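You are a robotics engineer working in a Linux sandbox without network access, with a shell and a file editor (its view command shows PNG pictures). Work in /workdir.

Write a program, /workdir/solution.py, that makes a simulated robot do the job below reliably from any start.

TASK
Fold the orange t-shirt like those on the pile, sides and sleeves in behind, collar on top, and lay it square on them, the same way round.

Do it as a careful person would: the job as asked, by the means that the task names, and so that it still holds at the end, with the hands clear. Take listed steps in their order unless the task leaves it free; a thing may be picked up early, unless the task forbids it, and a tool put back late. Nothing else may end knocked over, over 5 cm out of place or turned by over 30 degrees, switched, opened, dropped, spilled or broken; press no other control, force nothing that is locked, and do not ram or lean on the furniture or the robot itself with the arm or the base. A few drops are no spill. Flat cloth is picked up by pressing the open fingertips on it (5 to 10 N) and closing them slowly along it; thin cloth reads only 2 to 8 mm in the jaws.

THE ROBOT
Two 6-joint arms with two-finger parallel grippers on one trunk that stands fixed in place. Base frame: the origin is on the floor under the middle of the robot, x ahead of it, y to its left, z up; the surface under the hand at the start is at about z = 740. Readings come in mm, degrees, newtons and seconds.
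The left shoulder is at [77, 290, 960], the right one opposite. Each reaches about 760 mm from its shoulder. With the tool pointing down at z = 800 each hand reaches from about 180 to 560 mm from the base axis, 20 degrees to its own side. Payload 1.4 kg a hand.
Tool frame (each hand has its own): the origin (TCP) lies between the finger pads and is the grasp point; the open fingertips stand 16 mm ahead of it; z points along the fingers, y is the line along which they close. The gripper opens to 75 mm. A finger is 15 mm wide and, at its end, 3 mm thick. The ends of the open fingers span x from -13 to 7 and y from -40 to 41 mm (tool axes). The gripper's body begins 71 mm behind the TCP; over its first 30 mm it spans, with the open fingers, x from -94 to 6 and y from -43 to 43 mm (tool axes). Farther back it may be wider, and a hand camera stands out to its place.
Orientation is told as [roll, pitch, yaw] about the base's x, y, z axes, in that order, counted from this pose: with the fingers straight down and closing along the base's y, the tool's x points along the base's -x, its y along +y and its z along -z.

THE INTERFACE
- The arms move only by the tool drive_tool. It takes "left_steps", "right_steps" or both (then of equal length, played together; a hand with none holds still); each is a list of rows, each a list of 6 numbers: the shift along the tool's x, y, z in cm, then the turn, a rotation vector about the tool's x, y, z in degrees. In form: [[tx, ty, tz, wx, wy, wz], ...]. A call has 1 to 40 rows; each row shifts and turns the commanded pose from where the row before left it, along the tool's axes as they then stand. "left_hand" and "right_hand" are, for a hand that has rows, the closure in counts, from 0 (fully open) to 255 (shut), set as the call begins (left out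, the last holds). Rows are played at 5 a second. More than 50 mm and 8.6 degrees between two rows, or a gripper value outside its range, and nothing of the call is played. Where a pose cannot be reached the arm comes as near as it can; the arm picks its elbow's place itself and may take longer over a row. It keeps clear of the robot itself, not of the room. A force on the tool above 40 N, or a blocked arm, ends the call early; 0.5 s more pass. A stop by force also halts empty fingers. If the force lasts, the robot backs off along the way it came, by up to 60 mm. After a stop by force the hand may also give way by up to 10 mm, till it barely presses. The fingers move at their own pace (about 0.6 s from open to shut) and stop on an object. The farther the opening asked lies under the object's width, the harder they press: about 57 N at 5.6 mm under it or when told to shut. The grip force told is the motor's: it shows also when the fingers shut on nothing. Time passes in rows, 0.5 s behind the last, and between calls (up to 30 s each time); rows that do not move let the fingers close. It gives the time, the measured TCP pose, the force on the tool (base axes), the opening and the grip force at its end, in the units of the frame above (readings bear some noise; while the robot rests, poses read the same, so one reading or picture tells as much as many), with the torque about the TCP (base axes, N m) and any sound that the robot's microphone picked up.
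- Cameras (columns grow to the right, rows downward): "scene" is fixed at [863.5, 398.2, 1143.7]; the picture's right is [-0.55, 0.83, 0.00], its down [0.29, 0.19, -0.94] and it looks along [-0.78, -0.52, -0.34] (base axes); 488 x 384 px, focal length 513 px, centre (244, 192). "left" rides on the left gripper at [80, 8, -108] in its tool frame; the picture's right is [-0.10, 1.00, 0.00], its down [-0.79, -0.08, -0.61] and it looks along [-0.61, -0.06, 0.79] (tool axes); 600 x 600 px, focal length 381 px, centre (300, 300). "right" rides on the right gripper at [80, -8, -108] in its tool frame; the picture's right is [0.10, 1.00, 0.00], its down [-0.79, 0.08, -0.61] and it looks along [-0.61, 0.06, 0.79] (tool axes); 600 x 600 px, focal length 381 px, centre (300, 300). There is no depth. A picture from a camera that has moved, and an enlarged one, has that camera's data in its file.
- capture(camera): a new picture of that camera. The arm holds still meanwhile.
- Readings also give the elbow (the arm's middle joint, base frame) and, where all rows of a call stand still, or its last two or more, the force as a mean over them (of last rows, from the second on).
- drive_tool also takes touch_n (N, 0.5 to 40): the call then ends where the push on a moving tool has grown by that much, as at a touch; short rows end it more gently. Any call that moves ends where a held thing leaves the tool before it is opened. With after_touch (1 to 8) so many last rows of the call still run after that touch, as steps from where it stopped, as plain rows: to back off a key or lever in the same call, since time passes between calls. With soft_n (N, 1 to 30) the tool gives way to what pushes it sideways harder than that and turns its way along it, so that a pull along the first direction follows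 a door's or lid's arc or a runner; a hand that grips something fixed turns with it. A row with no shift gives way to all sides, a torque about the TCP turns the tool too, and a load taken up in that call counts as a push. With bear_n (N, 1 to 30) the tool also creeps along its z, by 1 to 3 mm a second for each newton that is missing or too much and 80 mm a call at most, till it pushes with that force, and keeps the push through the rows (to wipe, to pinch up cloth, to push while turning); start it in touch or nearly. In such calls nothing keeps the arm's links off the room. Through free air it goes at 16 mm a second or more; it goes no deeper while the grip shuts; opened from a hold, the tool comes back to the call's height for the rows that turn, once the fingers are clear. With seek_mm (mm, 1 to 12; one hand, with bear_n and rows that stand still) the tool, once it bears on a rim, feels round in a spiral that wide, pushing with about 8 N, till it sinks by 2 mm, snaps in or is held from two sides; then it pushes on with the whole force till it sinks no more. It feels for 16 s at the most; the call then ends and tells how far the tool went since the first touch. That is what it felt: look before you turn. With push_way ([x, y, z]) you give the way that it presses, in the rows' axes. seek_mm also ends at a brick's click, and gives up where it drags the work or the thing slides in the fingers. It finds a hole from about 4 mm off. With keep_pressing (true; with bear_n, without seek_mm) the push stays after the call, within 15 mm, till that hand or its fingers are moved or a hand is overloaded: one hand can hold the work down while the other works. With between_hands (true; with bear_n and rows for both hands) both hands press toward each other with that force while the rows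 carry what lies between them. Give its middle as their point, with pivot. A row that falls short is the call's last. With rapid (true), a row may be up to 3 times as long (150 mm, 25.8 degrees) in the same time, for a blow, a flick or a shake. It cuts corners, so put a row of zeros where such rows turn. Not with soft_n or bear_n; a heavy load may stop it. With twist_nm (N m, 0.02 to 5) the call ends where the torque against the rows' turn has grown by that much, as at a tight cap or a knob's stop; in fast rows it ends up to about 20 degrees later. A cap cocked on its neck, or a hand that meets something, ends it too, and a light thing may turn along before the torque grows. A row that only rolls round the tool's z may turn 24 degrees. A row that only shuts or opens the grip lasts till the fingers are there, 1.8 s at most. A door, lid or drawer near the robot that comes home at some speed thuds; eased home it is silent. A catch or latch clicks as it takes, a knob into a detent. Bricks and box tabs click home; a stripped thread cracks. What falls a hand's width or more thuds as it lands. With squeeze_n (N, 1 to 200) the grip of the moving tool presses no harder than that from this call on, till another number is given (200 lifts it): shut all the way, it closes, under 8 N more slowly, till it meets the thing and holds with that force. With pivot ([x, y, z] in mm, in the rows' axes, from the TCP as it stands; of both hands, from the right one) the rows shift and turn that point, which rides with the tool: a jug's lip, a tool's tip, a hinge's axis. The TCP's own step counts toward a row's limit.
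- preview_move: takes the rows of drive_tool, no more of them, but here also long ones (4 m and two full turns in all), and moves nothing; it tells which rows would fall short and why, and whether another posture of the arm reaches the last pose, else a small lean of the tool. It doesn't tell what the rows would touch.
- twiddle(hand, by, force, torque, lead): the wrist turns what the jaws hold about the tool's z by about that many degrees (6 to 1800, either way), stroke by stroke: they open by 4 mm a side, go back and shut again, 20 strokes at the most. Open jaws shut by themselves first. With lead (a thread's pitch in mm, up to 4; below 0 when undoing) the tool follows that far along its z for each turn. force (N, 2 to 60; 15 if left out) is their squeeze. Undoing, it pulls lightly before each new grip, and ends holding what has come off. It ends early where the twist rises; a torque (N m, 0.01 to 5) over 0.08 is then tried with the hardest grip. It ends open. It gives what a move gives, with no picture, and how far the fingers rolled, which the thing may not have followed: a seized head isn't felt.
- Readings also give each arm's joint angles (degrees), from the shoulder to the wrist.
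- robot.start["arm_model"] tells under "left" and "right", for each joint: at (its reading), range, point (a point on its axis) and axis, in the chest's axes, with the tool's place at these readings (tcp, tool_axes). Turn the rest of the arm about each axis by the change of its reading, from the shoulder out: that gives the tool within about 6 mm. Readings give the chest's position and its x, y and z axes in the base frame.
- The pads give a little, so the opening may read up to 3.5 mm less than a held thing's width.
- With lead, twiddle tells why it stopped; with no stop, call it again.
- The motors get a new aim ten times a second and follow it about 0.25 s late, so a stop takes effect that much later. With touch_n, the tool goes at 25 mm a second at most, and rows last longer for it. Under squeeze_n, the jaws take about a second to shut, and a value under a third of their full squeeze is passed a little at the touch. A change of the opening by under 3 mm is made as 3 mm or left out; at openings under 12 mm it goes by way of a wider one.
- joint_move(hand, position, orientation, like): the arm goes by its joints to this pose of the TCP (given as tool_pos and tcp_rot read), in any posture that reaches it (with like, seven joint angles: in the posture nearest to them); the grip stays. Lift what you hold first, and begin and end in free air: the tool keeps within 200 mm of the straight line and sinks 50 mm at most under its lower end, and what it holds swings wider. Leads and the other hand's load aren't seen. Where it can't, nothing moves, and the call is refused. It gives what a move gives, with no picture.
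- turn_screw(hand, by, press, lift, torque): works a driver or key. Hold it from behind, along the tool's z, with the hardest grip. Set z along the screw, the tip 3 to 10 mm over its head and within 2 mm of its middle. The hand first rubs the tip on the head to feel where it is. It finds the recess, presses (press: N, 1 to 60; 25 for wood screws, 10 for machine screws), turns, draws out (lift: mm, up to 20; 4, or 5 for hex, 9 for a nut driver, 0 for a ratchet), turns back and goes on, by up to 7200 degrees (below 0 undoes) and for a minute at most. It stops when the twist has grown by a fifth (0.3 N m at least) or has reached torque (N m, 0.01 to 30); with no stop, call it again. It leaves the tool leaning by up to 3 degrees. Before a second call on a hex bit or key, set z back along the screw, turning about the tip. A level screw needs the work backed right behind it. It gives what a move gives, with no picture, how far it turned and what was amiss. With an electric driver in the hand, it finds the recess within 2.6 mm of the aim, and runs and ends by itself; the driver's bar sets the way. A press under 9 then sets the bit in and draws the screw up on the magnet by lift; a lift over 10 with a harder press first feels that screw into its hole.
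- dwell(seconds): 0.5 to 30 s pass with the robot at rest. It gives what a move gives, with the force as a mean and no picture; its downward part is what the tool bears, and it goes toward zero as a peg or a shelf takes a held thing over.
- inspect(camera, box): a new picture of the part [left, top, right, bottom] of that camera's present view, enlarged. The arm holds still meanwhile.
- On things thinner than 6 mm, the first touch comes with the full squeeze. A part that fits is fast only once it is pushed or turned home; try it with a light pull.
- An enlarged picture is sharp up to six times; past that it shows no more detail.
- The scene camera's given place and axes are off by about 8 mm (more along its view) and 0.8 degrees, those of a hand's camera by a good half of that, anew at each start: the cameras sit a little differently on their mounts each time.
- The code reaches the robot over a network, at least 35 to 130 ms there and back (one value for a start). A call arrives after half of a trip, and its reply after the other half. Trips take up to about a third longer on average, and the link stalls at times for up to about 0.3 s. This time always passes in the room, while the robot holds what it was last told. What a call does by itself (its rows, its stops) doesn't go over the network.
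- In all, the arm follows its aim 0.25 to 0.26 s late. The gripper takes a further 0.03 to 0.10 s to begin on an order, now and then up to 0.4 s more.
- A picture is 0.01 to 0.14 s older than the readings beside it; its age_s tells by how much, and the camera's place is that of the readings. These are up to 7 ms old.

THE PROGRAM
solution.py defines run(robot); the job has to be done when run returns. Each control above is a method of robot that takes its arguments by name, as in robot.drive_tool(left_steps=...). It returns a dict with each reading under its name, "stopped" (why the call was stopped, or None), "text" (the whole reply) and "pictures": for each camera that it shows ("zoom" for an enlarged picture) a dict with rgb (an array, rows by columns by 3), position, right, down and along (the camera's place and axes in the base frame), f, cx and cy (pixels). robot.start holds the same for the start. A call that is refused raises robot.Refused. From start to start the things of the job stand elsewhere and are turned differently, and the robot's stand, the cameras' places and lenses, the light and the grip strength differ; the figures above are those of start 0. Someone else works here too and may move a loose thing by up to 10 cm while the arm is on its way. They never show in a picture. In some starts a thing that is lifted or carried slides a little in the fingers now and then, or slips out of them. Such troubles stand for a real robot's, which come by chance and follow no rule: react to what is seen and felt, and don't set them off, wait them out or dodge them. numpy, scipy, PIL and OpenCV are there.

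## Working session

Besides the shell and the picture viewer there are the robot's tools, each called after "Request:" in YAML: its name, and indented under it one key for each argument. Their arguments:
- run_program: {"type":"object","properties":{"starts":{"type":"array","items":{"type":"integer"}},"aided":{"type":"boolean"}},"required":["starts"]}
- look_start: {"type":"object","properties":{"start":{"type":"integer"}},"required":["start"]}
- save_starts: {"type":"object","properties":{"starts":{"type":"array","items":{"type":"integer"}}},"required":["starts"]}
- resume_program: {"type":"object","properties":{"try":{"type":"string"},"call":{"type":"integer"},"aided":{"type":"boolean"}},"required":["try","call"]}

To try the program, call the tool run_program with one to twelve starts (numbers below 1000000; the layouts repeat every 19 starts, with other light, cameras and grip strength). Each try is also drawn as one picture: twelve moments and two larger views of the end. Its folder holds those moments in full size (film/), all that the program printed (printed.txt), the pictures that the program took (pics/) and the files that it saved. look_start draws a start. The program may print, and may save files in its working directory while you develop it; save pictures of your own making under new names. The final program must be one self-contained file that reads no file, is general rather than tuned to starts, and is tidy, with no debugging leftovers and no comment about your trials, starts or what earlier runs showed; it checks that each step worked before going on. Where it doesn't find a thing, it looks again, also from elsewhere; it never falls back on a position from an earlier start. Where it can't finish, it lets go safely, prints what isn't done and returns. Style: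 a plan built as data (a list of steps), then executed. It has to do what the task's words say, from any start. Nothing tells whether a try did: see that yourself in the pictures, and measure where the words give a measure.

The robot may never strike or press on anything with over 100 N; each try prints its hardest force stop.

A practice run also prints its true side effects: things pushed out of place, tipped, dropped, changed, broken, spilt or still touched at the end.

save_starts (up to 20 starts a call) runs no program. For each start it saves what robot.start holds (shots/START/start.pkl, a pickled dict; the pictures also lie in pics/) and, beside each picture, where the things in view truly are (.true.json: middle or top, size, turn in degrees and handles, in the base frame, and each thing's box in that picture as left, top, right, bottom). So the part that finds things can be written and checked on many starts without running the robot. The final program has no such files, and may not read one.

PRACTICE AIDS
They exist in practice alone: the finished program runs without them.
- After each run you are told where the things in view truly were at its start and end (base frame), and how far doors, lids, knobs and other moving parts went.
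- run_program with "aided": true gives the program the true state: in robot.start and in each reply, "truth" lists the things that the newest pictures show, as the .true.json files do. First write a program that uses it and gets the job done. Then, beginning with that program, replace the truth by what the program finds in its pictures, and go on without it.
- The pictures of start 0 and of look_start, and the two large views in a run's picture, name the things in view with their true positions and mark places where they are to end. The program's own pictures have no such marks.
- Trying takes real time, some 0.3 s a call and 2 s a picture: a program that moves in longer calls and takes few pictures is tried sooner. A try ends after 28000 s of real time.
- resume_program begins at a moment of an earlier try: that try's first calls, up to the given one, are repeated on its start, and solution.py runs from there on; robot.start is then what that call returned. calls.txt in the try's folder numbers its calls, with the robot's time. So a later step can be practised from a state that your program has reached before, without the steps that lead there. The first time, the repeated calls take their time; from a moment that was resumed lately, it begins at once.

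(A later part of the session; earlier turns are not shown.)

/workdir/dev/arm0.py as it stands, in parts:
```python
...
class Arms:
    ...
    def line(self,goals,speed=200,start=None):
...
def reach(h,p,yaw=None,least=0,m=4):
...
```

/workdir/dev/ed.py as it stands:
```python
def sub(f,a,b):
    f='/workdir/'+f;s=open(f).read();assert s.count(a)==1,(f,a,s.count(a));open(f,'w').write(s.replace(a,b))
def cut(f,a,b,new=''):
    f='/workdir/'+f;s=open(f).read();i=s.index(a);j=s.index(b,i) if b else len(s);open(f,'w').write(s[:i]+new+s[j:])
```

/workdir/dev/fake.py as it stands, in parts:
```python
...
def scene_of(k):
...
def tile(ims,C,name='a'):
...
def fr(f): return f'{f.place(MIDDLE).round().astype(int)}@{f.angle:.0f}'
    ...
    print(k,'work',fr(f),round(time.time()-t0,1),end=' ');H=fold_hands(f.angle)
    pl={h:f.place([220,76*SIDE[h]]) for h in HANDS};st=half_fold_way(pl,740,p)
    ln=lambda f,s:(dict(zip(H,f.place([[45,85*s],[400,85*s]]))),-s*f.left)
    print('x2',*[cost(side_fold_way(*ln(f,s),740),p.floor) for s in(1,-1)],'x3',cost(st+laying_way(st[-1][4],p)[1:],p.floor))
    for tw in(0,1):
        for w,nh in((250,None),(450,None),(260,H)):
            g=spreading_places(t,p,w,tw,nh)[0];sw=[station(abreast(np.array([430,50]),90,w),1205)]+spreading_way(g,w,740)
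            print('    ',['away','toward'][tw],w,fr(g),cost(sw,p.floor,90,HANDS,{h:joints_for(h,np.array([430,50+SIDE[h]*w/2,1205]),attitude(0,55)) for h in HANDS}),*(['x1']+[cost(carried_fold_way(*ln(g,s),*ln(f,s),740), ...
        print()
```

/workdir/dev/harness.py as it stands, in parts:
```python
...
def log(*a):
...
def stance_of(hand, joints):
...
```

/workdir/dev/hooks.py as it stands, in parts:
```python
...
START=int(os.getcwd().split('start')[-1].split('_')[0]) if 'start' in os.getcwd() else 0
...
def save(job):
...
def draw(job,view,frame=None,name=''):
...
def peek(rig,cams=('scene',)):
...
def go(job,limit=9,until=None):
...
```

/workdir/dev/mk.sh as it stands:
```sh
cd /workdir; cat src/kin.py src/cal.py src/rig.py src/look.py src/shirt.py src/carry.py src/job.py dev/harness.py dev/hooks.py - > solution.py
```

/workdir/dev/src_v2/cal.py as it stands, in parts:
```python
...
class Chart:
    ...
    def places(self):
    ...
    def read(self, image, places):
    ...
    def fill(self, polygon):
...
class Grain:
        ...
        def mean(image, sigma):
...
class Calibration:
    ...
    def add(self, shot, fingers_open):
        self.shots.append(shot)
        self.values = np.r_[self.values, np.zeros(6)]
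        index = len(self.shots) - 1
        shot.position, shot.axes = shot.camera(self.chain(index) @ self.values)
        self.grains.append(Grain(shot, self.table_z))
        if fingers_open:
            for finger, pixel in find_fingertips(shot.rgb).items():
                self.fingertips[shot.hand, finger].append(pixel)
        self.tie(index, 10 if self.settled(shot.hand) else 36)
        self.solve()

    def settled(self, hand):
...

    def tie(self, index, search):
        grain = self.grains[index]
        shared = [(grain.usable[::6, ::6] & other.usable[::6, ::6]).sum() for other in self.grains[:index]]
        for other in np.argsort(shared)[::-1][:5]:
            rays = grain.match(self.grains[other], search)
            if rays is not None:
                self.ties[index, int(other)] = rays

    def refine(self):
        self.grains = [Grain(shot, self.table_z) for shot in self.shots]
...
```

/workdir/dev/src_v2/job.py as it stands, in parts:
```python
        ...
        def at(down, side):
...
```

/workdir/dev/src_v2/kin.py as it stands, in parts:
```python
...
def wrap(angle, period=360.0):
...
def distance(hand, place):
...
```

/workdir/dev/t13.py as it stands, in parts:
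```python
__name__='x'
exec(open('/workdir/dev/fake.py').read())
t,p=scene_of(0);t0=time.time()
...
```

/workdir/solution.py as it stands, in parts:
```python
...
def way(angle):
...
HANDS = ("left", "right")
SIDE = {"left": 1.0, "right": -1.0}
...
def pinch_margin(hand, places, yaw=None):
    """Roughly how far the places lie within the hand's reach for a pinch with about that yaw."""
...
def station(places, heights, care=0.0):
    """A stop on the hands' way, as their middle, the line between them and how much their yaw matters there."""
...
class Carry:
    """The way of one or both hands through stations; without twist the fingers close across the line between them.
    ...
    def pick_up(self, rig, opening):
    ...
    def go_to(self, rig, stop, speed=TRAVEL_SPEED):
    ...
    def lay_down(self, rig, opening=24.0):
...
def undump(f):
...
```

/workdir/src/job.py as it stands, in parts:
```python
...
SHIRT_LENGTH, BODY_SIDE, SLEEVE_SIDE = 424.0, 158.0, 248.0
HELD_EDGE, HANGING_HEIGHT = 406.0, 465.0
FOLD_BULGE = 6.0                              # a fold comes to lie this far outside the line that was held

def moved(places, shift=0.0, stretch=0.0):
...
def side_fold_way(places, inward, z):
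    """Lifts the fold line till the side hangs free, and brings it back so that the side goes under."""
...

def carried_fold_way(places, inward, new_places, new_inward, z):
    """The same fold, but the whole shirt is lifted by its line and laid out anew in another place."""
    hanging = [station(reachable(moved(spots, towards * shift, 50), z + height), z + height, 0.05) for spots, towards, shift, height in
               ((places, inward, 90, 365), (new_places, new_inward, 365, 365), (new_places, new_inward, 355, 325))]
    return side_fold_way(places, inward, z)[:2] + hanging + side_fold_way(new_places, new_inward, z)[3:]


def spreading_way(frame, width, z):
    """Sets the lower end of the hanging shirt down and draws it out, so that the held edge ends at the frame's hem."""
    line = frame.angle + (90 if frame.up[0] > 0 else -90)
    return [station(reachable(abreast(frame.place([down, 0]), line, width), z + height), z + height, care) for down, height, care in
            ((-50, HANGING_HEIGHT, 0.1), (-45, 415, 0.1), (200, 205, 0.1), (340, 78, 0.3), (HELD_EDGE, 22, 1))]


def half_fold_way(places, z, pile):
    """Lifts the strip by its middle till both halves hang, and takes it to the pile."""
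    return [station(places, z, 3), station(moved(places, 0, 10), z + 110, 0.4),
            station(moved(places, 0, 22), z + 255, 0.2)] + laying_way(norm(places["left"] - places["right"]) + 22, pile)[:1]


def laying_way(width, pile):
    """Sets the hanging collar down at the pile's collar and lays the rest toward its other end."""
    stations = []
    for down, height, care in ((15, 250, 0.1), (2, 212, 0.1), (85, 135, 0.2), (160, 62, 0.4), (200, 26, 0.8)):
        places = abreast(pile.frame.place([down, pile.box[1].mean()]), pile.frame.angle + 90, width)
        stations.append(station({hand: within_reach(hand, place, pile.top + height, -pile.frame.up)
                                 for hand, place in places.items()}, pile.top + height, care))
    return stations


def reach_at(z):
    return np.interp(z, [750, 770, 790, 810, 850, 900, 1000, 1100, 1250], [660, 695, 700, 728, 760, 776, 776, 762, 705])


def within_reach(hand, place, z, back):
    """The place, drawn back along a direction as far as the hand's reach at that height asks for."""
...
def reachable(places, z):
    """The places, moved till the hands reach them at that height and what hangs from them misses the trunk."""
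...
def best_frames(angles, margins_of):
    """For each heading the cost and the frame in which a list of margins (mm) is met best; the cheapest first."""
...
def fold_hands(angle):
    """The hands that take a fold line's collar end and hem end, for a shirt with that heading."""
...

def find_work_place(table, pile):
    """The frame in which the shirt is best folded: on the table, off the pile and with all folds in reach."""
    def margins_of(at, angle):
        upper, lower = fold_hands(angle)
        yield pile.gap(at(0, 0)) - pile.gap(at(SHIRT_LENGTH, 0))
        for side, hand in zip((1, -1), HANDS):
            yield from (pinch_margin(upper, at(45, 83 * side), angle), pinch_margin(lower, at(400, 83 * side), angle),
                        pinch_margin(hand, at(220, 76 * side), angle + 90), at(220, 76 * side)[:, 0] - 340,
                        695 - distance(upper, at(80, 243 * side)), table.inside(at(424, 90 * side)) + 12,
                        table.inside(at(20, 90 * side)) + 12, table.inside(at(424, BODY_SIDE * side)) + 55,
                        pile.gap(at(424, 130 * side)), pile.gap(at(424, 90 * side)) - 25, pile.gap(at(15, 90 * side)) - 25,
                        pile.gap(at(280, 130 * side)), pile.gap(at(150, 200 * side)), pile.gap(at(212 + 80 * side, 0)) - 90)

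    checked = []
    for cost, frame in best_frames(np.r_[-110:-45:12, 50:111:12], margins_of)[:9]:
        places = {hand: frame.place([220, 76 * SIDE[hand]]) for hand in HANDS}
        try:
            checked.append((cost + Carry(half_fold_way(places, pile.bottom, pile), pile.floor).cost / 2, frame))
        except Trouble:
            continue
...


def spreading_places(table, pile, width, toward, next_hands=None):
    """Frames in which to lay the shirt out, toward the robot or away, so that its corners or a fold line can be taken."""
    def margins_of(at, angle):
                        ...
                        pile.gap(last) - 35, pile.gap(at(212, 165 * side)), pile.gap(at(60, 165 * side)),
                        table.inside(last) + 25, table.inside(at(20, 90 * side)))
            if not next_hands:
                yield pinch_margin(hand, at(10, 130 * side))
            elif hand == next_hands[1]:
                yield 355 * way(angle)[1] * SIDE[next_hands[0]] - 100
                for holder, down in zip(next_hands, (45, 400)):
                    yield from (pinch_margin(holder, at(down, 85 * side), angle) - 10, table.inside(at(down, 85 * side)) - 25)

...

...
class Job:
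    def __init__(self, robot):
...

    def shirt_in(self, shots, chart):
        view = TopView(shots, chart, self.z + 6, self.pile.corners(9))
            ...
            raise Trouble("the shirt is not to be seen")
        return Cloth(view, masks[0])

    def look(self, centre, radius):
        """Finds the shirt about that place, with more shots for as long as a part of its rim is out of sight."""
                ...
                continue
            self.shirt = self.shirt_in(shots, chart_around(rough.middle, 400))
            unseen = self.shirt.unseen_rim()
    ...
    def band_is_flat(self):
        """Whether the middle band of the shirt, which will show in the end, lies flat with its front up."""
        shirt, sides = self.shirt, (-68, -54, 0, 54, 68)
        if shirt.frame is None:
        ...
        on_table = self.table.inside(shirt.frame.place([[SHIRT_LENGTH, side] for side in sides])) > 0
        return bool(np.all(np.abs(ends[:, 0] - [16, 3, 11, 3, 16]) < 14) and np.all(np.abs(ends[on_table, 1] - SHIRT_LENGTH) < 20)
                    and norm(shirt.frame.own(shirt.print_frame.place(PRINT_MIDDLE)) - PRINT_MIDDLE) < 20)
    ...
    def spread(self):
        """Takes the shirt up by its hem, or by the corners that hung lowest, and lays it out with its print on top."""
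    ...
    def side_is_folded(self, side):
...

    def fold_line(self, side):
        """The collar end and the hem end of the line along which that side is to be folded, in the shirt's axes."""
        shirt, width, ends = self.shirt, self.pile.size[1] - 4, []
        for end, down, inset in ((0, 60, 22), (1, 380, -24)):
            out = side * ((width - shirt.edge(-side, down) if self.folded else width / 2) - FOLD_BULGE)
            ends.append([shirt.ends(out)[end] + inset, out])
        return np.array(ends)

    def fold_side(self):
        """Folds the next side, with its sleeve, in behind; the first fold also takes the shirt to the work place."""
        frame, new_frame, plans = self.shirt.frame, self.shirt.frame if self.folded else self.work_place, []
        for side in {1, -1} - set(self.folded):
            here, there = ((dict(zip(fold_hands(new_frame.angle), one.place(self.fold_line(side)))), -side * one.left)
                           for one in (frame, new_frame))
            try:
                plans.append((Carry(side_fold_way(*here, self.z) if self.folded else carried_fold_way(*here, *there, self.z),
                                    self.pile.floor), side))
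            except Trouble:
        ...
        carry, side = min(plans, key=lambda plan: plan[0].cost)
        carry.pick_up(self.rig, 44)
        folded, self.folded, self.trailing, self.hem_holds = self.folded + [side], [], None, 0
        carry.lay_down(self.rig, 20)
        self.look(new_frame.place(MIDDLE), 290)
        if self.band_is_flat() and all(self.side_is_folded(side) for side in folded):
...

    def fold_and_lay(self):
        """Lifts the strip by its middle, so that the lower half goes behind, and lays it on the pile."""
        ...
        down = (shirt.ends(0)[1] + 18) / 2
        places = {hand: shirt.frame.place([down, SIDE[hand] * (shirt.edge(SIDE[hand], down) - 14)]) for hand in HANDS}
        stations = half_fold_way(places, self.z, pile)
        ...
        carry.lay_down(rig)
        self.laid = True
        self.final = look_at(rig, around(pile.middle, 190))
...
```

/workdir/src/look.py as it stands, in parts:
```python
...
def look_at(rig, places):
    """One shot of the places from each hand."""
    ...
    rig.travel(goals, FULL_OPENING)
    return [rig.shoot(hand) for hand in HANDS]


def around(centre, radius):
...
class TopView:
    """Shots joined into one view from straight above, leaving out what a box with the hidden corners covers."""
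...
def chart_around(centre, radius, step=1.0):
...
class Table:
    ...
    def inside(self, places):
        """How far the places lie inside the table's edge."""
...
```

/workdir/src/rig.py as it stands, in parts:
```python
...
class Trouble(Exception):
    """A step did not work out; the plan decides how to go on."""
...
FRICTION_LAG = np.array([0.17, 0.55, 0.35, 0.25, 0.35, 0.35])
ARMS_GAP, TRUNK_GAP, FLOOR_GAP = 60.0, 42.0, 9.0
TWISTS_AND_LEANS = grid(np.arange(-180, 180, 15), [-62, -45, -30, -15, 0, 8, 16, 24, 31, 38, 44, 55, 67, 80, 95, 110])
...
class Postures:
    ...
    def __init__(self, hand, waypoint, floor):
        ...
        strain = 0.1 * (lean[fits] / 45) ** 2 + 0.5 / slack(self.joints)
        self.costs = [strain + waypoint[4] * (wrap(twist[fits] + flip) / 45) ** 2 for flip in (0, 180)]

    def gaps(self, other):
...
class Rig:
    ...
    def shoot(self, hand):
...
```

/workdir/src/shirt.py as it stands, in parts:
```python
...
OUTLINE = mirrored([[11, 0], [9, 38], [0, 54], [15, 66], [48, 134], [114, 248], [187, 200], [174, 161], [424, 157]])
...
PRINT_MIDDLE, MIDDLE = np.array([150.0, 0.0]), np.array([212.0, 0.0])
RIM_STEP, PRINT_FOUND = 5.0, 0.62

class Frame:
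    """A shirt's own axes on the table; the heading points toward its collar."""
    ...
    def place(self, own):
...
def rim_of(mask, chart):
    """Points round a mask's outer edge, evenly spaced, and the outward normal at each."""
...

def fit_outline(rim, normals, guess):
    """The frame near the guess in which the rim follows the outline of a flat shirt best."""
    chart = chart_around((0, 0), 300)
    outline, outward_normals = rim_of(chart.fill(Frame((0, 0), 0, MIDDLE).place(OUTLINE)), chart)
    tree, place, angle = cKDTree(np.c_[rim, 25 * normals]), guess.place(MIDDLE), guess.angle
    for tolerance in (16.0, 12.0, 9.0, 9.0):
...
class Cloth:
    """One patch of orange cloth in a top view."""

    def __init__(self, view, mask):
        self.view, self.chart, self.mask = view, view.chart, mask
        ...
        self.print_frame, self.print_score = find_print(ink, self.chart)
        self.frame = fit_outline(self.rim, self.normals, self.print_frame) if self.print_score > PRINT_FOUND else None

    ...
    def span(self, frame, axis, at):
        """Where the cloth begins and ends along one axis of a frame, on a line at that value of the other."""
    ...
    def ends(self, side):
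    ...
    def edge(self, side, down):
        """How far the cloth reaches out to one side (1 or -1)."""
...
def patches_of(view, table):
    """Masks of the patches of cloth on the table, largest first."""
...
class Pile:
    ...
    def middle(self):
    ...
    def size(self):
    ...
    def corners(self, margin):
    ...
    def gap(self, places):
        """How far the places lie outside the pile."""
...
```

```bash
cd /workdir && cp -r src dev/src_v3 && python3 - <<'E'
exec(open('dev/ed.py').read())
sub('src/shirt.py','''def fit_outline(rim, normals, guess):
    """The frame near the guess in which the rim follows the outline of a flat shirt best."""
    chart = chart_around((0, 0), 300)
    outline, outward_normals = rim_of(chart.fill(Frame((0, 0), 0, MIDDLE).place(OUTLINE)), chart)
''','''def fit_outline(rim, normals, guess, folded):
    """The frame near the guess in which the rim best follows the outline of a flat shirt with those sides folded."""
    chart = chart_around((0, 0), 300)
    shape = chart.fill(Frame((0, 0), 0, MIDDLE).place(OUTLINE))
    for side in folded:
        shape &= side * chart.places()[..., 1] < STRIP_SIDE
    outline, outward_normals = rim_of(shape, chart)
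''')
sub('src/shirt.py','RIM_STEP, PRINT_FOUND = 5.0, 0.62','STRIP_SIDE, RIM_STEP, PRINT_FOUND = 88.0, 5.0, 0.62')
sub('src/shirt.py','def __init__(self, view, mask):','def __init__(self, view, mask, folded=()):')
sub('src/shirt.py','self.normals, self.print_frame) if','self.normals, self.print_frame, folded) if')
sub('src/job.py','def shirt_in(self, shots, chart):','def shirt_in(self, shots, chart, folded=()):')
sub('src/job.py','return Cloth(view, masks[0])','return Cloth(view, masks[0], folded)')
sub('src/job.py','def look(self, centre, radius):','def look(self, centre, radius, folded=()):')
sub('src/job.py','chart_around(rough.middle, 400))','chart_around(rough.middle, 400), folded)')
sub('src/job.py','self.look(new_frame.place(MIDDLE), 290)','self.look(new_frame.place(MIDDLE), 290, folded)')
sub('src/job.py','''np.all(np.abs(ends[:, 0] - [16, 3, 11, 3, 16]) < 14) and np.all(np.abs(ends[on_table, 1] - SHIRT_LENGTH) < 20)''',
 '''np.all(np.abs(ends[:, 0] - [5, 11, 5]) < 15) and np.all(np.abs(ends[on_table, 1] - SHIRT_LENGTH - 4) < 24)''')
sub('src/job.py','(-68, -54, 0, 54, 68)','(-56, 0, 56)')
sub('src/job.py','FOLD_BULGE = 6.0 ','FOLD_BULGE = 14.0')
cut('src/job.py','def find_work_place','def spreading_places','''def first_side(angle):
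    return 1 if way(angle)[1] > 0 else -1


def fold_places(frame, line, hands):
    """Where those hands take the ends of a fold line, and the direction from it to the shirt's middle."""
    return dict(zip(hands, frame.place(line))), -np.sign(line[0][1]) * frame.left


def find_work_place(table, pile):
    """The frame in which the shirt is best folded: on the table, off the pile and with all folds in reach."""
    def margins_of(at, angle):
        (upper, lower), first = fold_hands(angle), first_side(angle)
        yield from (pinch_margin(upper, at(45, -76 * first), angle), pinch_margin(lower, at(400, -76 * first), angle),
                    pinch_margin(upper, at(20, 76 * first), angle), at(425, 76 * first)[:, 0] - 212,
                    pile.gap(at(212, 0)) - 190, 150 - np.abs(at(212, 0)[:, 1]), 50 - abs(angle))
        for side, hand in zip((1, -1), HANDS):
            yield from (pinch_margin(hand, at(220, 55 * side), angle + 90), table.inside(at(424, 90 * side)) + 22,
                        table.inside(at(20, 90 * side)) + 12, table.inside(at(424, BODY_SIDE * side)) + 70,
                        pile.gap(at(424, 130 * side)), pile.gap(at(424, 90 * side)) - 25, pile.gap(at(15, 90 * side)) - 25,
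                        pile.gap(at(280, 130 * side)), pile.gap(at(150, 200 * side)))

    checked = []
    for cost, frame in best_frames(np.r_[-72:-10:8, 16:73:8], margins_of)[:5]:
        side, z = -first_side(frame.angle), pile.bottom
        ways = (side_fold_way(*fold_places(frame, [[45, 76 * side], [400, 76 * side]], fold_hands(frame.angle)), z),
                half_fold_way({hand: frame.place([220, 55 * SIDE[hand]]) for hand in HANDS}, z))
        try:
            checked.append((cost + sum(Carry(stations, pile.floor).cost for stations in ways) / 3, frame))
        except Trouble:
            continue
    if not checked:
        raise Trouble("there is no place where both hands could fold the shirt")
    return min(checked, key=lambda one: one[0])[1]


''')
cut('src/job.py','def half_fold_way','def laying_way','''def half_fold_way(places, z):
    """Lifts the strip by its middle till both halves hang."""
    return [station(places, z, 3), station(moved(places, 0, 4), z + 110, 1), station(moved(places, 0, 8), z + 255, 0.6)]


''')
sub('src/job.py','''                        table.inside(last) + 25, table.inside(at(20, 90 * side)))''','''                        pile.gap(at(212 + 90 * side, 0)) - 100, table.inside(last) + 25, table.inside(at(20, 90 * side)))''')
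sub('src/job.py','''            elif hand == next_hands[1]:
                yield 355 * way(angle)[1] * SIDE[next_hands[0]] - 100
                for holder, down in zip(next_hands, (45, 400)):
                    yield from (pinch_margin(holder, at(down, 85 * side), angle) - 10, table.inside(at(down, 85 * side)) - 25)''',
'''            elif side == SIDE[next_hands[0]]:
                yield 355 * way(angle)[1] * side - 100
                for holder, down in zip(next_hands, (45, 400)):
                    yield from (pinch_margin(holder, at(down, 76 * side), angle) - 10, table.inside(at(down, 76 * side)) - 25)''')
cut('src/job.py','    def fold_line','        carry.pick_up(self.rig, 44)','''    def fold_line(self, side):
        """The collar end and the hem end of the line along which that side is to be folded, in the shirt's axes."""
        shirt, width = self.shirt, self.pile.size[1] - 4
        done = np.mean([shirt.edge(-side, down) for down in (160, 220, 280)]) if self.folded else width / 2
        out = side * (width - done - FOLD_BULGE)
        return np.c_[shirt.ends(out) + [22, -24], [out, out]]

    def fold_side(self):
        """Folds the next side, with its sleeve, in behind; the first fold also takes the shirt to the work place."""
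        frame, new_frame = self.shirt.frame, self.shirt.frame if self.folded else self.work_place
        side = first_side(self.work_place.angle) * (-1 if self.folded else 1)
        here, there = (fold_places(one, self.fold_line(side), fold_hands(self.work_place.angle)) for one in (frame, new_frame))
        try:
            carry = Carry(side_fold_way(*here, self.z) if self.folded else carried_fold_way(*here, *there, self.z), self.pile.floor)
        except Trouble:
            return self.spread()
''')
cut('src/job.py','        places = {hand: shirt.frame.place([down, SIDE[hand] * (shirt.edge','        self.laid = True','''        places = {hand: shirt.frame.place([down, SIDE[hand] * (shirt.edge(SIDE[hand], down) - HALF_INSET)]) for hand in HANDS}
        stations = half_fold_way(places, self.z)
        carry = Carry(stations + laying_way(stations[-1][4], pile), pile.floor)
        carry.pick_up(rig, HALF_OPENING)
        carry.go_to(rig, 2, 140)
        carry.go_to(rig, 3, 140)
        carry.lay_down(rig)
''')
sub('src/job.py','HELD_EDGE, HANGING_HEIGHT = 406.0, 465.0','HELD_EDGE, HANGING_HEIGHT = 406.0, 465.0\nHALF_INSET, HALF_OPENING = 32.0, 56.0')
sub('src/rig.py','ARMS_GAP, TRUNK_GAP, FLOOR_GAP = 60.0,','ARMS_GAP, TRUNK_GAP, FLOOR_GAP = 62.0,')
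sub('src/look.py','''    return [rig.shoot(hand) for hand in HANDS]
''','''    return [shot for shot in map(rig.shoot, HANDS) if shot.trusted]
''')
sub('src/cal.py','''        self.tie(index, 10 if self.settled(shot.hand) else 36)
''','''        settled = self.settled(shot.hand)
        self.tie(index, 10 if settled else 36)
        shot.trusted = not settled or any(index in pair for pair in self.ties)
''')
cut('dev/fake.py',"    pl={h:f.place([220,76","    for tw in(0,1)",'''    pl={h:f.place([220,56*SIDE[h]]) for h in HANDS};st=half_fold_way(pl,740);s1=first_side(f.angle)
    ln=lambda f,s:fold_places(f,[[45,76*s],[400,76*s]],H)
    print('x2',cost(side_fold_way(*ln(f,-s1),740),p.floor),'x3',cost(st,p.floor),cost(st+laying_way(st[-1][4],p),p.floor))
''')
sub('dev/fake.py',"[:15] for s in(1,-1)]","[:45] for s in(s1,)]")
E
sh dev/mk.sh </dev/null; python3 dev/fake.py; python3 - <<'E'
import os,glob;os.chdir('/tmp')
exec(open('/workdir/solution.py').read())
for d in sorted(glob.glob('/workdir/runs/024*')):
    j,_,_=undump(sorted(glob.glob(d+'/state*'))[-1]);c=j.rig.calibration
    print(d[-6:],len(c.shots),[i for i in range(len(c.shots)) if not any(i==p[0] for p in c.ties)])
E
```

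```text
0 work [470 110]@16 4.4 x2 4 x3 4 14
     away 250 [490   0]@180 8     away 450 [500 100]@175 7     away 260 [480 100]@155 10 x1 38
     toward 250 [460   0]@0 12     toward 450 [470  60]@-5 11     toward 260 [470 -20]@20 13 x1 14
2 work [490 130]@16 3.0 x2 5 x3 4 12
     away 250 [500 110]@170 8     away 450 [510 110]@175 8     away 260 [480 150]@150 11 x1 39
     toward 250 [470 120]@-10 13     toward 450 [470 100]@-5 11     toward 260 [480  50]@15 13 x1 17
3 work [470 110]@16 3.6 x2 4 x3 4 11
     away 250 [490  50]@175 8     away 450 [500 110]@175 7     away 260 [480 100]@155 10 x1 38
     toward 250 [460  60]@-5 12     toward 450 [470  70]@-5 11     toward 260 [470  40]@15 13 x1 15
6 work [470 120]@16 4.0 x2 4 x3 4 11
     away 250 [500 100]@170 8     away 450 [500 120]@175 7     away 260 [480 100]@160 8 x1 36
     toward 250 [470 120]@-10 13     toward 450 [460 110]@-5 11     toward 260 [460  60]@15 13 x1 15
9 work [490 120]@16 3.0 x2 5 x3 4 14
     away 250 [500  10]@180 8     away 450 [500 120]@175 7     away 260 [490  80]@160 <the left hand cannot reach [717. 136. 762.]> x1 36
     toward 250 [470  10]@0 13     toward 450 [470  10]@0 10     toward 260 [490 -40]@20 13 x1 14
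10 work [470 110]@16 3.8 x2 4 x3 4 13
     away 250 [490  20]@180 8     away 450 [500 110]@175 7     away 260 [480 100]@155 10 x1 38
     toward 250 [460  10]@0 12     toward 450 [470  60]@-5 11     toward 260 [470  20]@20 12 x1 14
16 work [490 120]@16 3.3 x2 5 x3 4 13
     away 250 [500  60]@175 8     away 450 [500 140]@175 7     away 260 [490  90]@160 9 x1 37
     toward 250 [470  70]@-5 12     toward 450 [470  70]@-5 11     toward 260 [490  10]@15 13 x1 15
1 work [480 130]@16 4.2 x2 4 x3 4 <the left hand cannot reach [ 611. -232.  802.]>
     away 250 [500 150]@165 9     away 450 [490 200]@175 8     away 260 [480 120]@150 10 x1 40
     toward 250 [470 150]@-15 13     toward 450 [470 210]@-15 12     toward 260 [460 100]@15 12 x1 19
17 work [470 110]@16 4.1 x2 4 x3 4 <the left hand cannot reach [ 610. -231.  802.]>
     away 250 [500 150]@165 9     away 450 [490 200]@175 8     away 260 [480 100]@155 10 x1 38
     toward 250 [460  50]@-5 12     toward 450 [470 120]@-10 11     toward 260 [470   0]@20 12 x1 14
15 work [350 190]@-72 2.9 x2 3 x3 17s 46s
     away 250 [450 400]@150 <the right hand cannot reach [528. 195. 762.]>     away 450 [450 250]@185 <the right hand cannot reach [647.  43. 762.]>     away 260 [400 300]@190 <the right hand cannot reach [516. 206. 762.]> x1 <the left hand cannot reach [208. 368. 752.]>
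     toward 250 [450 350]@-30 <the right hand cannot reach [219. 339. 762.]>     toward 450 [470 360]@-30 <the right hand cannot reach [195. 262. 762.]>     toward 260 [420 250]@-20 <the right hand cannot reach [195. 194. 762.]> x1 <the left hand cannot reach [217. 243. 740.]>
11 work [ 500 -150]@-24 3.6 x2 4 x3 8 <the left hand cannot reach [ 123. -469. 1026.]>
     away 250 [ 500 -160]@195 11     away 450 [ 490 -200]@185 9     away 260 [ 480 -130]@210 12 x1 40
     toward 250 [ 470 -200]@20 15     toward 450 [ 480 -250]@20 14     toward 260 [ 460 -160]@-10 14 x1 24
start0 26 [0, 24]
start2 26 [0, 1, 5, 25]
start3 26 [0]
start5 28 [0, 1]
start6 26 [0, 1, 2]
start9 32 [0, 1, 26]
```

```bash
cd /workdir && cat > dev/t13.py <<'E'
__name__='x'
exec(open('/workdir/dev/fake.py').read())
import glob
t,p=scene_of(0);H=HANDS
ln=lambda f,s:fold_places(f,[[45,76*s],[400,76*s]],H)
for g,f in ((Frame((480,100),155,MIDDLE),Frame((470,110),16,MIDDLE)),(Frame((480,100),150,MIDDLE),Frame((470,100),32,MIDDLE))):
    c=Carry(carried_fold_way(*ln(g,1),*ln(f,1),740),p.floor);print(c.cost)
    for i,s in zip(c.marks,c.stations): print('   ',round(s[3]),*[np.round(stance_of(h,t[i])).astype(int) for h,t in c.tracks.items()],*[t[i].round().astype(int) for t in c.tracks.values()])
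ims=[]
for d,i in (('0',24),('2',25),('9',26)):
    j,_,_=undump(sorted(glob.glob(f'/workdir/runs/024_start{d}/state*'))[-1]);s=j.rig.calibration.shots[i];print(s.hand,s.joints,s.position);ims.append(cv2.resize(cv2.imread(s.file),(400,400)))
tile(ims,3)
E
python3 dev/t13.py
```

```text
37.51409599590567
    155 [ 297  102  740 -160    0] [618 -48 740 -25  44] [  48   26  131   23   90 -112] [ 32  76  41  35 125  47]
    155 [ 300  144  840 -145    0] [649 -18 840 -10  55] [  42    7  126   46   90 -103] [ 33  63  51  20 124  28]
    155 [ 312  194 1105  -55   31] [ 679   23 1105   20   80] [ 16  -8  80  83  71 -35] [ 30  46  46   8 100   2]
    18 [ 696 -115 1105  -27   95] [ 345 -227 1105   48   31] [35 62 31 -8 98 -1] [  8  -4  77  82  71 -36]
    17 [ 709 -105 1065  -28   95] [ 342 -217 1065   62   24] [ 33  63  39 -17  95   0] [ 12   0  81  83  72 -48]
    16 [674  97 910   1  55] [284 -15 910 151   8] [ 23  50  60  17 109  14] [ 55  20  92  69  82 -96]
    16 [653 169 832  16  44] [264  57 832 166  16] [ 17  55  62  24 112  25] [  60   37   85   63   75 -107]
    16 [633 240 752  16  31] [243 128 752 166  31] [  8  62  61  28 102  21] [  60   61   62   66   60 -108]
47.778454586603374
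    150 [297 118 740 -30   0] [605 -60 740 -30  44] [ 37  35 115  30  90   7] [ 32  73  47  36 128  53]
    150 [304 160 840 -30   0] [638 -33 840 -30  67] [ 30  18 112  49  90   0] [ 37  69  45  24 148  43]
    150 [ 321  208 1105  -30   31] [ 671    6 1105    0   80] [ 17 -11  84  77  83 -11] [ 35  49  39  14 124   7]
    36 [ 738  -43 1105  -24   95] [ 443 -258 1105  -24   38] [28 62 32 -9 94  0] [ 13   9  67  73 112  31]
    35 [ 749  -35 1065  -40   95] [ 437 -249 1065  -25   31] [ 21  67  30 -13  71   2] [ 13  11  71  73 109  34]
    32 [669 143 910 -58  55] [326 -71 910  47   0] [  6  59  42  38  50 -37] [41 29 81 70 90 -6]
    32 [630 207 832 -58  38] [286  -8 832 107   0] [  3  60  48  48  60 -48] [ 58  33  92  55  90 -49]
    32 [ 590  270  752 -118    0] [247  55 752 152  31] [   8   69   46   65   90 -110] [ 55  44  95  46  59 -99]
left [  62.7   12.    77.3   59.8   86.9 -109.6] [ 363.5  -29.8 1182. ]
right [  4.9 -13.4  69.4  75.9  47.1 103. ] [ 236.4 -156.  1380.6]
left [ 31.9  25.4  77.7  67.4  68.1 102.6] [ 345.8  -26.3 1121.4]
```

View /workdir/pics/a.png

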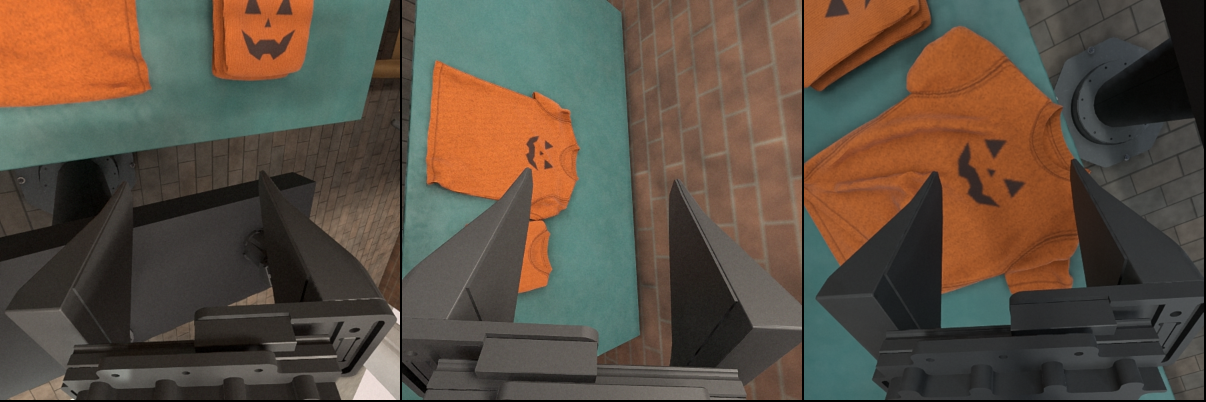

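```bash
cd /workdir && python3 - <<'E'
exec(open('dev/ed.py').read())
sub('src/cal.py','''        self.tie(index, 10 if settled else 36)
        shot.trusted = not settled or any(index in pair for pair in self.ties)
''','''        overlap = self.tie(index, 10 if settled else 36)
        shot.trusted = not settled or overlap < 500 or any(index in pair for pair in self.ties)
''')
sub('src/cal.py','''    def tie(self, index, search):
''','''    def tie(self, index, search):
        """Ties a shot to the earlier ones that share most of the table with it, and tells how much that is."""
''')
sub('src/cal.py','''                self.ties[index, int(other)] = rays
''','''                self.ties[index, int(other)] = rays
        return max(shared, default=0)
''')
sub('src/rig.py','''        self.costs = [strain + waypoint[4] * (wrap(twist[fits] + flip) / 45) ** 2 for flip in (0, 180)]
''','''        twists = [np.abs(wrap(twist[fits] + flip)) for flip in (0, 180)]
        self.costs = [strain + waypoint[4] * ((twist / 45) ** 2 + 2000 * (twist > 100)) for twist in twists]
''')
sub('src/job.py','[750, 770, 790, 810, 850, 900, 1000, 1100, 1250], [660, 695,','[762, 770, 790, 810, 850, 900, 1000, 1100, 1250], [664, 690,')
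sub('src/job.py','''def spreading_places''','''def turning_place(table, pile, first):
    """A frame sideways to the robot, half way round for a shirt whose collar is toward it."""
    def margins_of(at, angle):
        for side in (1, -1):
            for hand, down in zip(fold_hands(angle), (30, 415)):
                place = at(down, 76 * side)
                yield from (pinch_margin(hand, place, angle), table.inside(place) - 30, pile.gap(place) - 45)
            yield from (at(212, 290 * side)[:, 0] - 175, pile.gap(at(212, 120 * side)) - 20)

    return best_frames(first * np.arange(80, 101, 10), margins_of)[0][1]


def spreading_places''')
sub('src/job.py','''            elif side == SIDE[next_hands[0]]:
                yield 355 * way(angle)[1] * side - 100
''','''            elif hand == next_hands[0]:
                yield 355 * way(angle)[1] * SIDE[hand] - 100
''')
cut('src/job.py','    def fold_side','    def fold_and_lay','''    def fold_side(self):
        """Folds the next side, with its sleeve, in behind; the first fold also takes the shirt to the work place."""
        first = first_side(self.work_place.angle)
        if self.folded:
            self.tuck_under(-first, None, [first, -first])
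        elif abs(wrap(self.shirt.frame.angle - self.work_place.angle)) < 100:
            self.tuck_under(first, self.work_place, [first])
        else:
            self.tuck_under(-first, turning_place(self.table, self.pile, first), [-first])

    def tuck_under(self, side, new_frame, folded):
        line, hands = self.fold_line(side, len(folded) > 1), fold_hands(self.work_place.angle)
        here = fold_places(self.shirt.frame, line, hands)
        try:
            carry = Carry(carried_fold_way(*here, *fold_places(new_frame, line, hands), self.z) if new_frame
                          else side_fold_way(*here, self.z), self.pile.floor)
        except Trouble:
            return self.spread()
        carry.pick_up(self.rig, 44)
        self.folded, self.trailing, self.hem_holds = [], None, 0
        carry.lay_down(self.rig, 20)
        self.look((new_frame or self.shirt.frame).place(MIDDLE), 290, folded)
        if self.band_is_flat() and all(self.side_is_folded(side) for side in folded):
            self.folded = folded

''')
sub('src/job.py','''        if self.folded:
            self.tuck''','''        if first in self.folded:
            self.tuck''')
sub('src/job.py','def fold_line(self, side):','def fold_line(self, side, second):')
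sub('src/job.py','(160, 220, 280)]) if self.folded else','(160, 220, 280)]) if second else')
sub('dev/fake.py',"*ln(g,s),*ln(f,s),740),p.floor)[:45] for s in(s1,)]","*ln(a,s),*ln(b,s),740),p.floor)[:45] for a,b,s in([(g,f,s1)] if tw else [(g,tp,-s1),(tp,f,s1)])]")
sub('dev/fake.py',"    for tw in(0,1)","    tp=turning_place(t,p,s1);print('   turn',fr(tp))\n    for tw in(0,1)")
E
sh dev/mk.sh </dev/null; python3 dev/fake.py
```

```text
0 work [470 110]@16 4.5 x2 4 x3 4 14
   turn [500 220]@80
     away 250 [480   0]@180 8     away 450 [490 110]@175 7     away 260 [450 -50]@165 8 x1 23 15
     toward 250 [460   0]@0 12     toward 450 [470  60]@-5 11     toward 260 [470 -20]@20 13 x1 14
2 work [490 130]@16 3.6 x2 5 x3 4 12
   turn [500 230]@80
     away 250 [490 110]@170 8     away 450 [500 110]@175 7     away 260 [460 -10]@165 8 x1 <the right hand cannot reach [661.  15. 740.] 15
     toward 250 [470 120]@-10 13     toward 450 [470 100]@-5 11     toward 260 [480  50]@15 13 x1 17
3 work [470 110]@16 3.7 x2 4 x3 4 11
   turn [500 220]@80
     away 250 [480  50]@175 8     away 450 [490 110]@175 7     away 260 [450 -20]@165 8 x1 25 15
     toward 250 [460  60]@-5 12     toward 450 [470  70]@-5 11     toward 260 [470  40]@15 13 x1 15
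6 work [470 120]@16 4.3 x2 4 x3 4 11
   turn [500 230]@80
     away 250 [490 100]@170 8     away 450 [490 120]@175 7     away 260 [440  20]@165 7 x1 28 15
     toward 250 [470 120]@-10 13     toward 450 [460 110]@-5 11     toward 260 [460  60]@15 13 x1 15
9 work [490 120]@16 3.8 x2 5 x3 4 14
   turn [500 220]@80
     away 250 [490  10]@180 8     away 450 [500  10]@180 7     away 260 [450 -20]@165 8 x1 25 15
     toward 250 [470  10]@0 13     toward 450 [470  10]@0 10     toward 260 [490 -40]@20 13 x1 14
10 work [470 110]@16 4.2 x2 4 x3 4 13
   turn [500 220]@80
     away 250 [480  10]@180 8     away 450 [490 110]@175 7     away 260 [450 -50]@165 8 x1 23 15
     toward 250 [460  10]@0 12     toward 450 [470  60]@-5 11     toward 260 [470  20]@20 12 x1 14
16 work [490 120]@16 3.3 x2 5 x3 4 13
   turn [500 220]@80
     away 250 [490  50]@175 8     away 450 [490 140]@175 7     away 260 [470 -50]@165 8 x1 25 15
     toward 250 [470  70]@-5 12     toward 450 [470  70]@-5 11     toward 260 [490  10]@15 13 x1 15
1 work [480 130]@16 4.7 x2 4 x3 4 <the left hand cannot reach [ 611. -232.  802.]>
   turn [500 240]@80
     away 250 [490 140]@165 9     away 450 [480 190]@175 8     away 260 [440  10]@150 8 x1 27 16
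     toward 250 [470 150]@-15 13     toward 450 [470 210]@-15 12     toward 260 [460 100]@15 12 x1 19
17 work [470 110]@16 3.7 x2 4 x3 4 <the left hand cannot reach [ 610. -231.  802.]>
   turn [500 220]@80
     away 250 [490 110]@170 8     away 450 [480 190]@175 8     away 260 [440 -10]@150 8 x1 22 15
     toward 250 [460  50]@-5 12     toward 450 [470 120]@-10 11     toward 260 [470   0]@20 12 x1 14
15 work [350 190]@-72 2.8 x2 3 x3 17s <the arms would be in each other's way>
   turn [450 380]@-100
     away 250 [450 400]@150 <the arms would be in each other's way>     away 450 [450 250]@185 9     away 260 [390 310]@185 13 x1 <the right hand cannot reach [230. 220. 740.] <the left hand cannot reach [208. 368. 752.]>
     toward 250 [450 350]@-30 <the right hand cannot reach [219. 339. 762.]>     toward 450 [470 360]@-30 <the right hand cannot reach [195. 262. 762.]>     toward 260 [420 250]@-20 <the right hand cannot reach [195. 194. 762.]> x1 <the left hand cannot reach [217. 243. 740.]>
11 work [ 500 -150]@-24 4.1 x2 4 x3 8 <the left hand cannot reach [ 123. -469. 1026.]>
   turn [ 500 -280]@-80
     away 250 [ 490 -160]@195 10     away 450 [ 490 -180]@185 8     away 260 [440 -50]@210 9 x1 40 14
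     toward 250 [ 470 -200]@20 15     toward 450 [ 480 -250]@20 14     toward 260 [ 460 -160]@-10 14 x1 24
```

```bash
cd /workdir && python3 - <<'E'
exec(open('dev/ed.py').read())
cut('src/job.py','def carried_fold_way','def spreading_way','''def carried_fold_way(places, inward, new_places, new_inward, z, drop):
    """The same fold, but the whole shirt is lifted by its line, to hang that far, and laid out anew in another place."""
    stops = ((places, inward, 90, drop + 35), (new_places, new_inward, drop + 35, drop + 35), (new_places, new_inward, drop + 25, drop - 5))
    hanging = [station(reachable(moved(spots, towards * shift, 50), z + height), z + height, 0.05) for spots, towards, shift, height in stops]
    return side_fold_way(places, inward, z)[:2] + hanging + side_fold_way(new_places, new_inward, z)[3:]


''')
cut('src/job.py','def turning_place','def spreading_places','''def turning_place(table, pile, side):
    """A frame sideways to the robot, half way round for a shirt whose collar is toward it."""
    def margins_of(at, angle):
        for hand, down in zip(fold_hands(angle), (30, 415)):
            for place in (at(down, FOLD_LINE * side), at(down, TURNING_LINE * side)):
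                yield from (pinch_margin(hand, place, angle), table.inside(place) - 30, pile.gap(place) - 45)
            yield from (770 - distance(hand, at(down, -280 * side)), pile.gap(at(down, -150 * side)))

    return best_frames(side * np.arange(70, 101, 10), margins_of)[0][1]


''')
sub('src/job.py','''            elif hand == next_hands[0]:
''','''            elif hand == next_hands[0]:
                side = SIDE[hand] * (FOLD_LINE if toward else TURNING_LINE)
''')
sub('src/job.py','(pinch_margin(holder, at(down, 76 * side), angle) - 10, table.inside(at(down, 76 * side)) - 25)','(pinch_margin(holder, at(down, side), angle) - 10, table.inside(at(down, side)) - 25,\n                                pile.gap(at(down, side)) - 40)')
sub('src/job.py','zip(next_hands, (45, 400))','zip(next_hands, (55, 400))')
sub('src/job.py','HALF_INSET, HALF_OPENING =','FOLD_LINE, TURNING_LINE = 76.0, 126.0\nHALF_INSET, HALF_OPENING =')
cut('src/job.py','    def fold_line','        except Trouble:\n            return self.spread()','''    def fold_side(self):
        """Folds the next side, with its sleeve, in behind; the first fold also takes the shirt to the work place."""
        first, width = first_side(self.work_place.angle), self.pile.size[1] - 4
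        if self.folded:
            done = np.mean([self.shirt.edge(first, down) for down in (160, 220, 280)])
            self.tuck_under(-first * (width - done - FOLD_BULGE), None, [first, -first])
        elif abs(wrap(self.shirt.frame.angle - self.work_place.angle)) < 100:
            self.tuck_under(first * (width / 2 - FOLD_BULGE), self.work_place, [first])
        else:
            self.tuck_under(first * TURNING_LINE, turning_place(self.table, self.pile, first), [])

    def tuck_under(self, out, new_frame, folded):
        """Folds the shirt along a line that far to the left of its middle; those sides should then lie folded."""
        line, hands = np.c_[self.shirt.ends(out) + [22, -24], [out, out]], fold_hands(self.work_place.angle)
        here = fold_places(self.shirt.frame, line, hands)
        try:
            carry = Carry(carried_fold_way(*here, *fold_places(new_frame, line, hands), self.z, SLEEVE_SIDE + abs(out)) if new_frame
                          else side_fold_way(*here, self.z), self.pile.floor)
''')
sub('dev/fake.py',"*ln(a,s),*ln(b,s),740),p.floor)[:45] for a,b,s in([(g,f,s1)] if tw else [(g,tp,-s1)","*ln(a,s),*ln(b,s),740,248+abs(76*s)),p.floor)[:45] for a,b,s in([(g,f,s1)] if tw else [(g,tp,1.66*s1)")
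E
sh dev/mk.sh </dev/null; python3 dev/fake.py | grep -v toward | cut -c1-200
```

```text
0 work [470 110]@16 4.3 x2 4 x3 4 14
   turn [460  80]@90
     away 250 [480   0]@180 8     away 450 [490 110]@175 7     away 260 [480 140]@160 9 x1 20 15
2 work [490 130]@16 3.6 x2 5 x3 4 12
   turn [490 190]@80
     away 250 [490 110]@170 8     away 450 [500 110]@175 7     away 260 [490 150]@160 9 x1 28 14
3 work [470 110]@16 4.2 x2 4 x3 4 11
   turn [470 180]@80
     away 250 [480  50]@175 8     away 450 [490 110]@175 7     away 260 [480 140]@160 9 x1 26 14
6 work [470 120]@16 4.1 x2 4 x3 4 11
   turn [470 210]@80
     away 250 [490 100]@170 8     away 450 [490 120]@175 7     away 260 [480 150]@160 9 x1 28 15
9 work [490 120]@16 3.4 x2 5 x3 4 14
   turn [480 100]@90
     away 250 [490  10]@180 8     away 450 [500  10]@180 7     away 260 [490 140]@160 9 x1 21 14
10 work [470 110]@16 3.8 x2 4 x3 4 13
   turn [460 120]@90
     away 250 [480  10]@180 8     away 450 [490 110]@175 7     away 260 [480 140]@160 9 x1 21 15
16 work [490 120]@16 3.3 x2 5 x3 4 13
   turn [470 140]@90
     away 250 [490  50]@175 8     away 450 [490 140]@175 7     away 260 [490 140]@160 9 x1 22 15
1 work [480 130]@16 4.5 x2 4 x3 4 <the left hand cannot reach [ 611. -232.  802.]>
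   turn [460 280]@80
     away 250 [490 140]@165 9     away 450 [480 190]@175 8     away 260 [480 170]@155 10 x1 32 16
17 work [470 110]@16 4.4 x2 4 x3 4 <the left hand cannot reach [ 610. -231.  802.]>
   turn [470 180]@80
     away 250 [490 110]@170 8     away 450 [480 190]@175 8     away 260 [480 140]@160 9 x1 26 14
15 work [350 190]@-72 3.0 x2 3 x3 17s <the arms would be in each other's way>
   turn [410 390]@-100
     away 250 [450 400]@150 <the arms would be in each other's way>     away 450 [450 250]@185 9     away 260 [440 180]@190 8 x1 <the arms would be in each other's way> <the left hand cannot reach [20
11 work [ 500 -150]@-24 4.1 x2 4 x3 8 <the left hand cannot reach [ 123. -469. 1026.]>
   turn [ 470 -340]@-70
     away 250 [ 490 -160]@195 10     away 450 [ 490 -180]@185 8     away 260 [ 480 -190]@210 49 x1 57 14
```

```bash
cd /workdir && cat > dev/t13.py <<'E'
__name__='x'
exec(open('/workdir/dev/fake.py').read())
t,p=scene_of(6);H=HANDS
ln=lambda f,s:fold_places(f,[[55,s],[400,s]],H)
for g,f,o in ((Frame((480,150),160,MIDDLE),Frame((470,210),80,MIDDLE),126),(Frame((480,150),160,MIDDLE),Frame((460,130),100,MIDDLE),126),(Frame((470,210),80,MIDDLE),Frame((470,120),16,MIDDLE),76),(Frame((460,130),100,MIDDLE),Frame((470,120),16,MIDDLE),76)):
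    c=Carry(carried_fold_way(*ln(g,o),*ln(f,o),740,248+o),p.floor);print(c.cost)
    for i,s in zip(c.marks,c.stations): print('   ',round(s[3]),*[np.round(stance_of(h,t[i])).astype(int) for h,t in c.tracks.items()])
E
python3 dev/t13.py
```

```text
26.669749251436784
    160 [289  85 740 -20   0] [614 -33 740 -20  44]
    160 [289 128 840 -20   0] [641   0 840  -5  55]
    160 [ 297  178 1149  -20   44] [ 668   43 1149   10   95]
    80 [ 780  340 1149  -10   95] [ 712  -49 1149  -10   95]
    80 [ 770  342 1109  -25   95] [ 702  -47 1109  -10   95]
    80 [520 386 910 -40  31] [452  -3 910 -10  38]
    80 [446 399 832 -70  16] [378  10 832 -55   0]
    80 [374 412 752 -85   8] [305  23 752 -70 -15]
19.933544266625468
    160 [289  85 740 -20   0] [614 -33 740 -20  44]
    160 [289 128 840 -20   0] [641   0 840  -5  55]
    160 [ 297  178 1149  -35   38] [ 668   43 1149   10   95]
    97 [ 707  358 1149   -8   80] [ 752  -31 1149    7  110]
    100 [ 697  357 1109  -20   80] [ 766  -32 1109   10   95]
    100 [447 313 910 -35  24] [516 -76 910 -20  38]
    100 [373 300 832 -65   8] [442 -89 832 -50  24]
    100 [300 287 752 -80   0] [ 369 -102  752  -80    8]
14.545808543817135
    80 [422 378 740  80   0] [363  38 740  80   8]
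    80 [464 386 840  80  16] [399  16 840  80   8]
    80 [ 515  387 1099   50   55] [ 447   -2 1099   65   44]
    17 [ 707 -102 1099  -28   95] [ 343 -211 1099    2   31]
    16 [ 718  -92 1059  -29   95] [ 341 -201 1059    1   24]
    16 [664 104 910   1  55] [284  -5 910  16   0]
    16 [643 176 832   1  38] [264  67 832   1 -15]
    16 [623 247 752  16  31] [243 138 752 -14 -30]
15.906791476950321
    100 [358 271 740 100   8] [418 -68 740 100   0]
    100 [395 293 840 100   8] [460 -76 840  85  16]
    100 [ 442  312 1099   40   38] [ 511  -77 1099   40   44]
    17 [ 707 -102 1099  -28   95] [ 343 -211 1099   17   31]
    16 [ 718  -92 1059  -29   95] [ 341 -201 1059   16   24]
    16 [664 104 910   1  55] [284  -5 910  16   0]
    16 [643 176 832   1  38] [264  67 832   1 -15]
    16 [623 247 752  16  31] [243 138 752 -14 -30]
```

```bash
cd /workdir && cat > dev/x3.py <<'E'
import copy
def table_pile(job,frame):
    p=copy.copy(job.pile);p.frame=frame;p.top=job.z;return p
def packet_view(job,centre,z,name):
    shots=look_at(job.rig,around(centre,190));v=TopView(shots,chart_around(centre,200,.5),z+12);draw(job,v,None,name);log('FINAL',name,job.rig.robot.tr)
    v=TopView(shots,chart_around(centre,200),z+12,job.pile.corners(9) if z<760 else None);c=Cloth(v,patches_of(v,job.table)[0]);c.frame=c.print_frame
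    log('PACKET',name,c.frame.place(PRINT_MIDDLE),round(c.frame.angle,1),'ends',*[c.ends(b).round() for b in(-70,-54,0,54,70)],'edges',*[c.span(c.frame,1,a).round() for a in(40,80,120,160,200)])
    job.packet=c;save(job);return c
def x3(job,inset,opening,pile,stretch=8,speed=140):
    shirt,rig=job.shirt,job.rig;log('X3 variant',inset,opening,stretch,speed)
    down=(shirt.ends(0)[1]+18)/2
    places={hand:shirt.frame.place([down,SIDE[hand]*(shirt.edge(SIDE[hand],down)-inset)]) for hand in HANDS}
    st=[station(places,job.z,3),station(moved(places,0,stretch/2),job.z+110,1),station(moved(places,0,stretch),job.z+255,0.6)]
    carry=Carry(st+laying_way(st[-1][4],pile),job.pile.floor)
    carry.pick_up(rig,opening);carry.go_to(rig,2,speed);peek(rig)
    carry.go_to(rig,3,speed);carry.lay_down(rig)
    return packet_view(job,pile.middle,pile.top,'x3')
def one_hand(job,c,hand,inset=22,opening=56):
    rig,pile=job.rig,job.pile;f=c.frame
    p=f.place([c.ends(0)[1]-inset,c.span(f,1,170).mean()])
    def st(p,z,a,care): return np.r_[p,z,a+90,0,0,care]
    ss=[st(p,job.z,f.angle,3),st(p+40*f.up,job.z+110,f.angle,1),st(p+120*f.up,job.z+265,f.angle,1)]
    for down,h in((15,250),(2,205),(85,128),(155,58),(192,26)):
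        ss.append(st(within_reach(hand,pile.frame.place([down,0]),pile.top+h,-pile.frame.up),pile.top+h,pile.frame.angle,1))
    carry=Carry(ss,pile.floor,0,(hand,));carry.pick_up(rig,opening);carry.go_to(rig,2,140);peek(rig);carry.go_to(rig,3,140);carry.lay_down(rig)
    packet_view(job,pile.middle,pile.top,'one')
E
(cat dev/x3.py; cat <<'E'
V={22:(20,56),24:(32,56),25:(42,56),21:(20,72),28:(32,72),29:(42,72),31:(32,44),35:(26,64),26:(38,64),20:(32,64),30:(32,64),36:(40,64)}
def run(robot):
    job=Job(robot);go(job,13,Job.fold_and_lay)
    if len(job.folded)<2: return
    far=START in(20,30,36)
    c=x3(job,*V[START],table_pile(job,Frame(job.shirt.frame.place([90,0]),job.shirt.frame.angle)) if far else job.pile)
    if far: one_hand(job,c,'right')
E
) | sh dev/mk.sh
```

```text
(no output)
```

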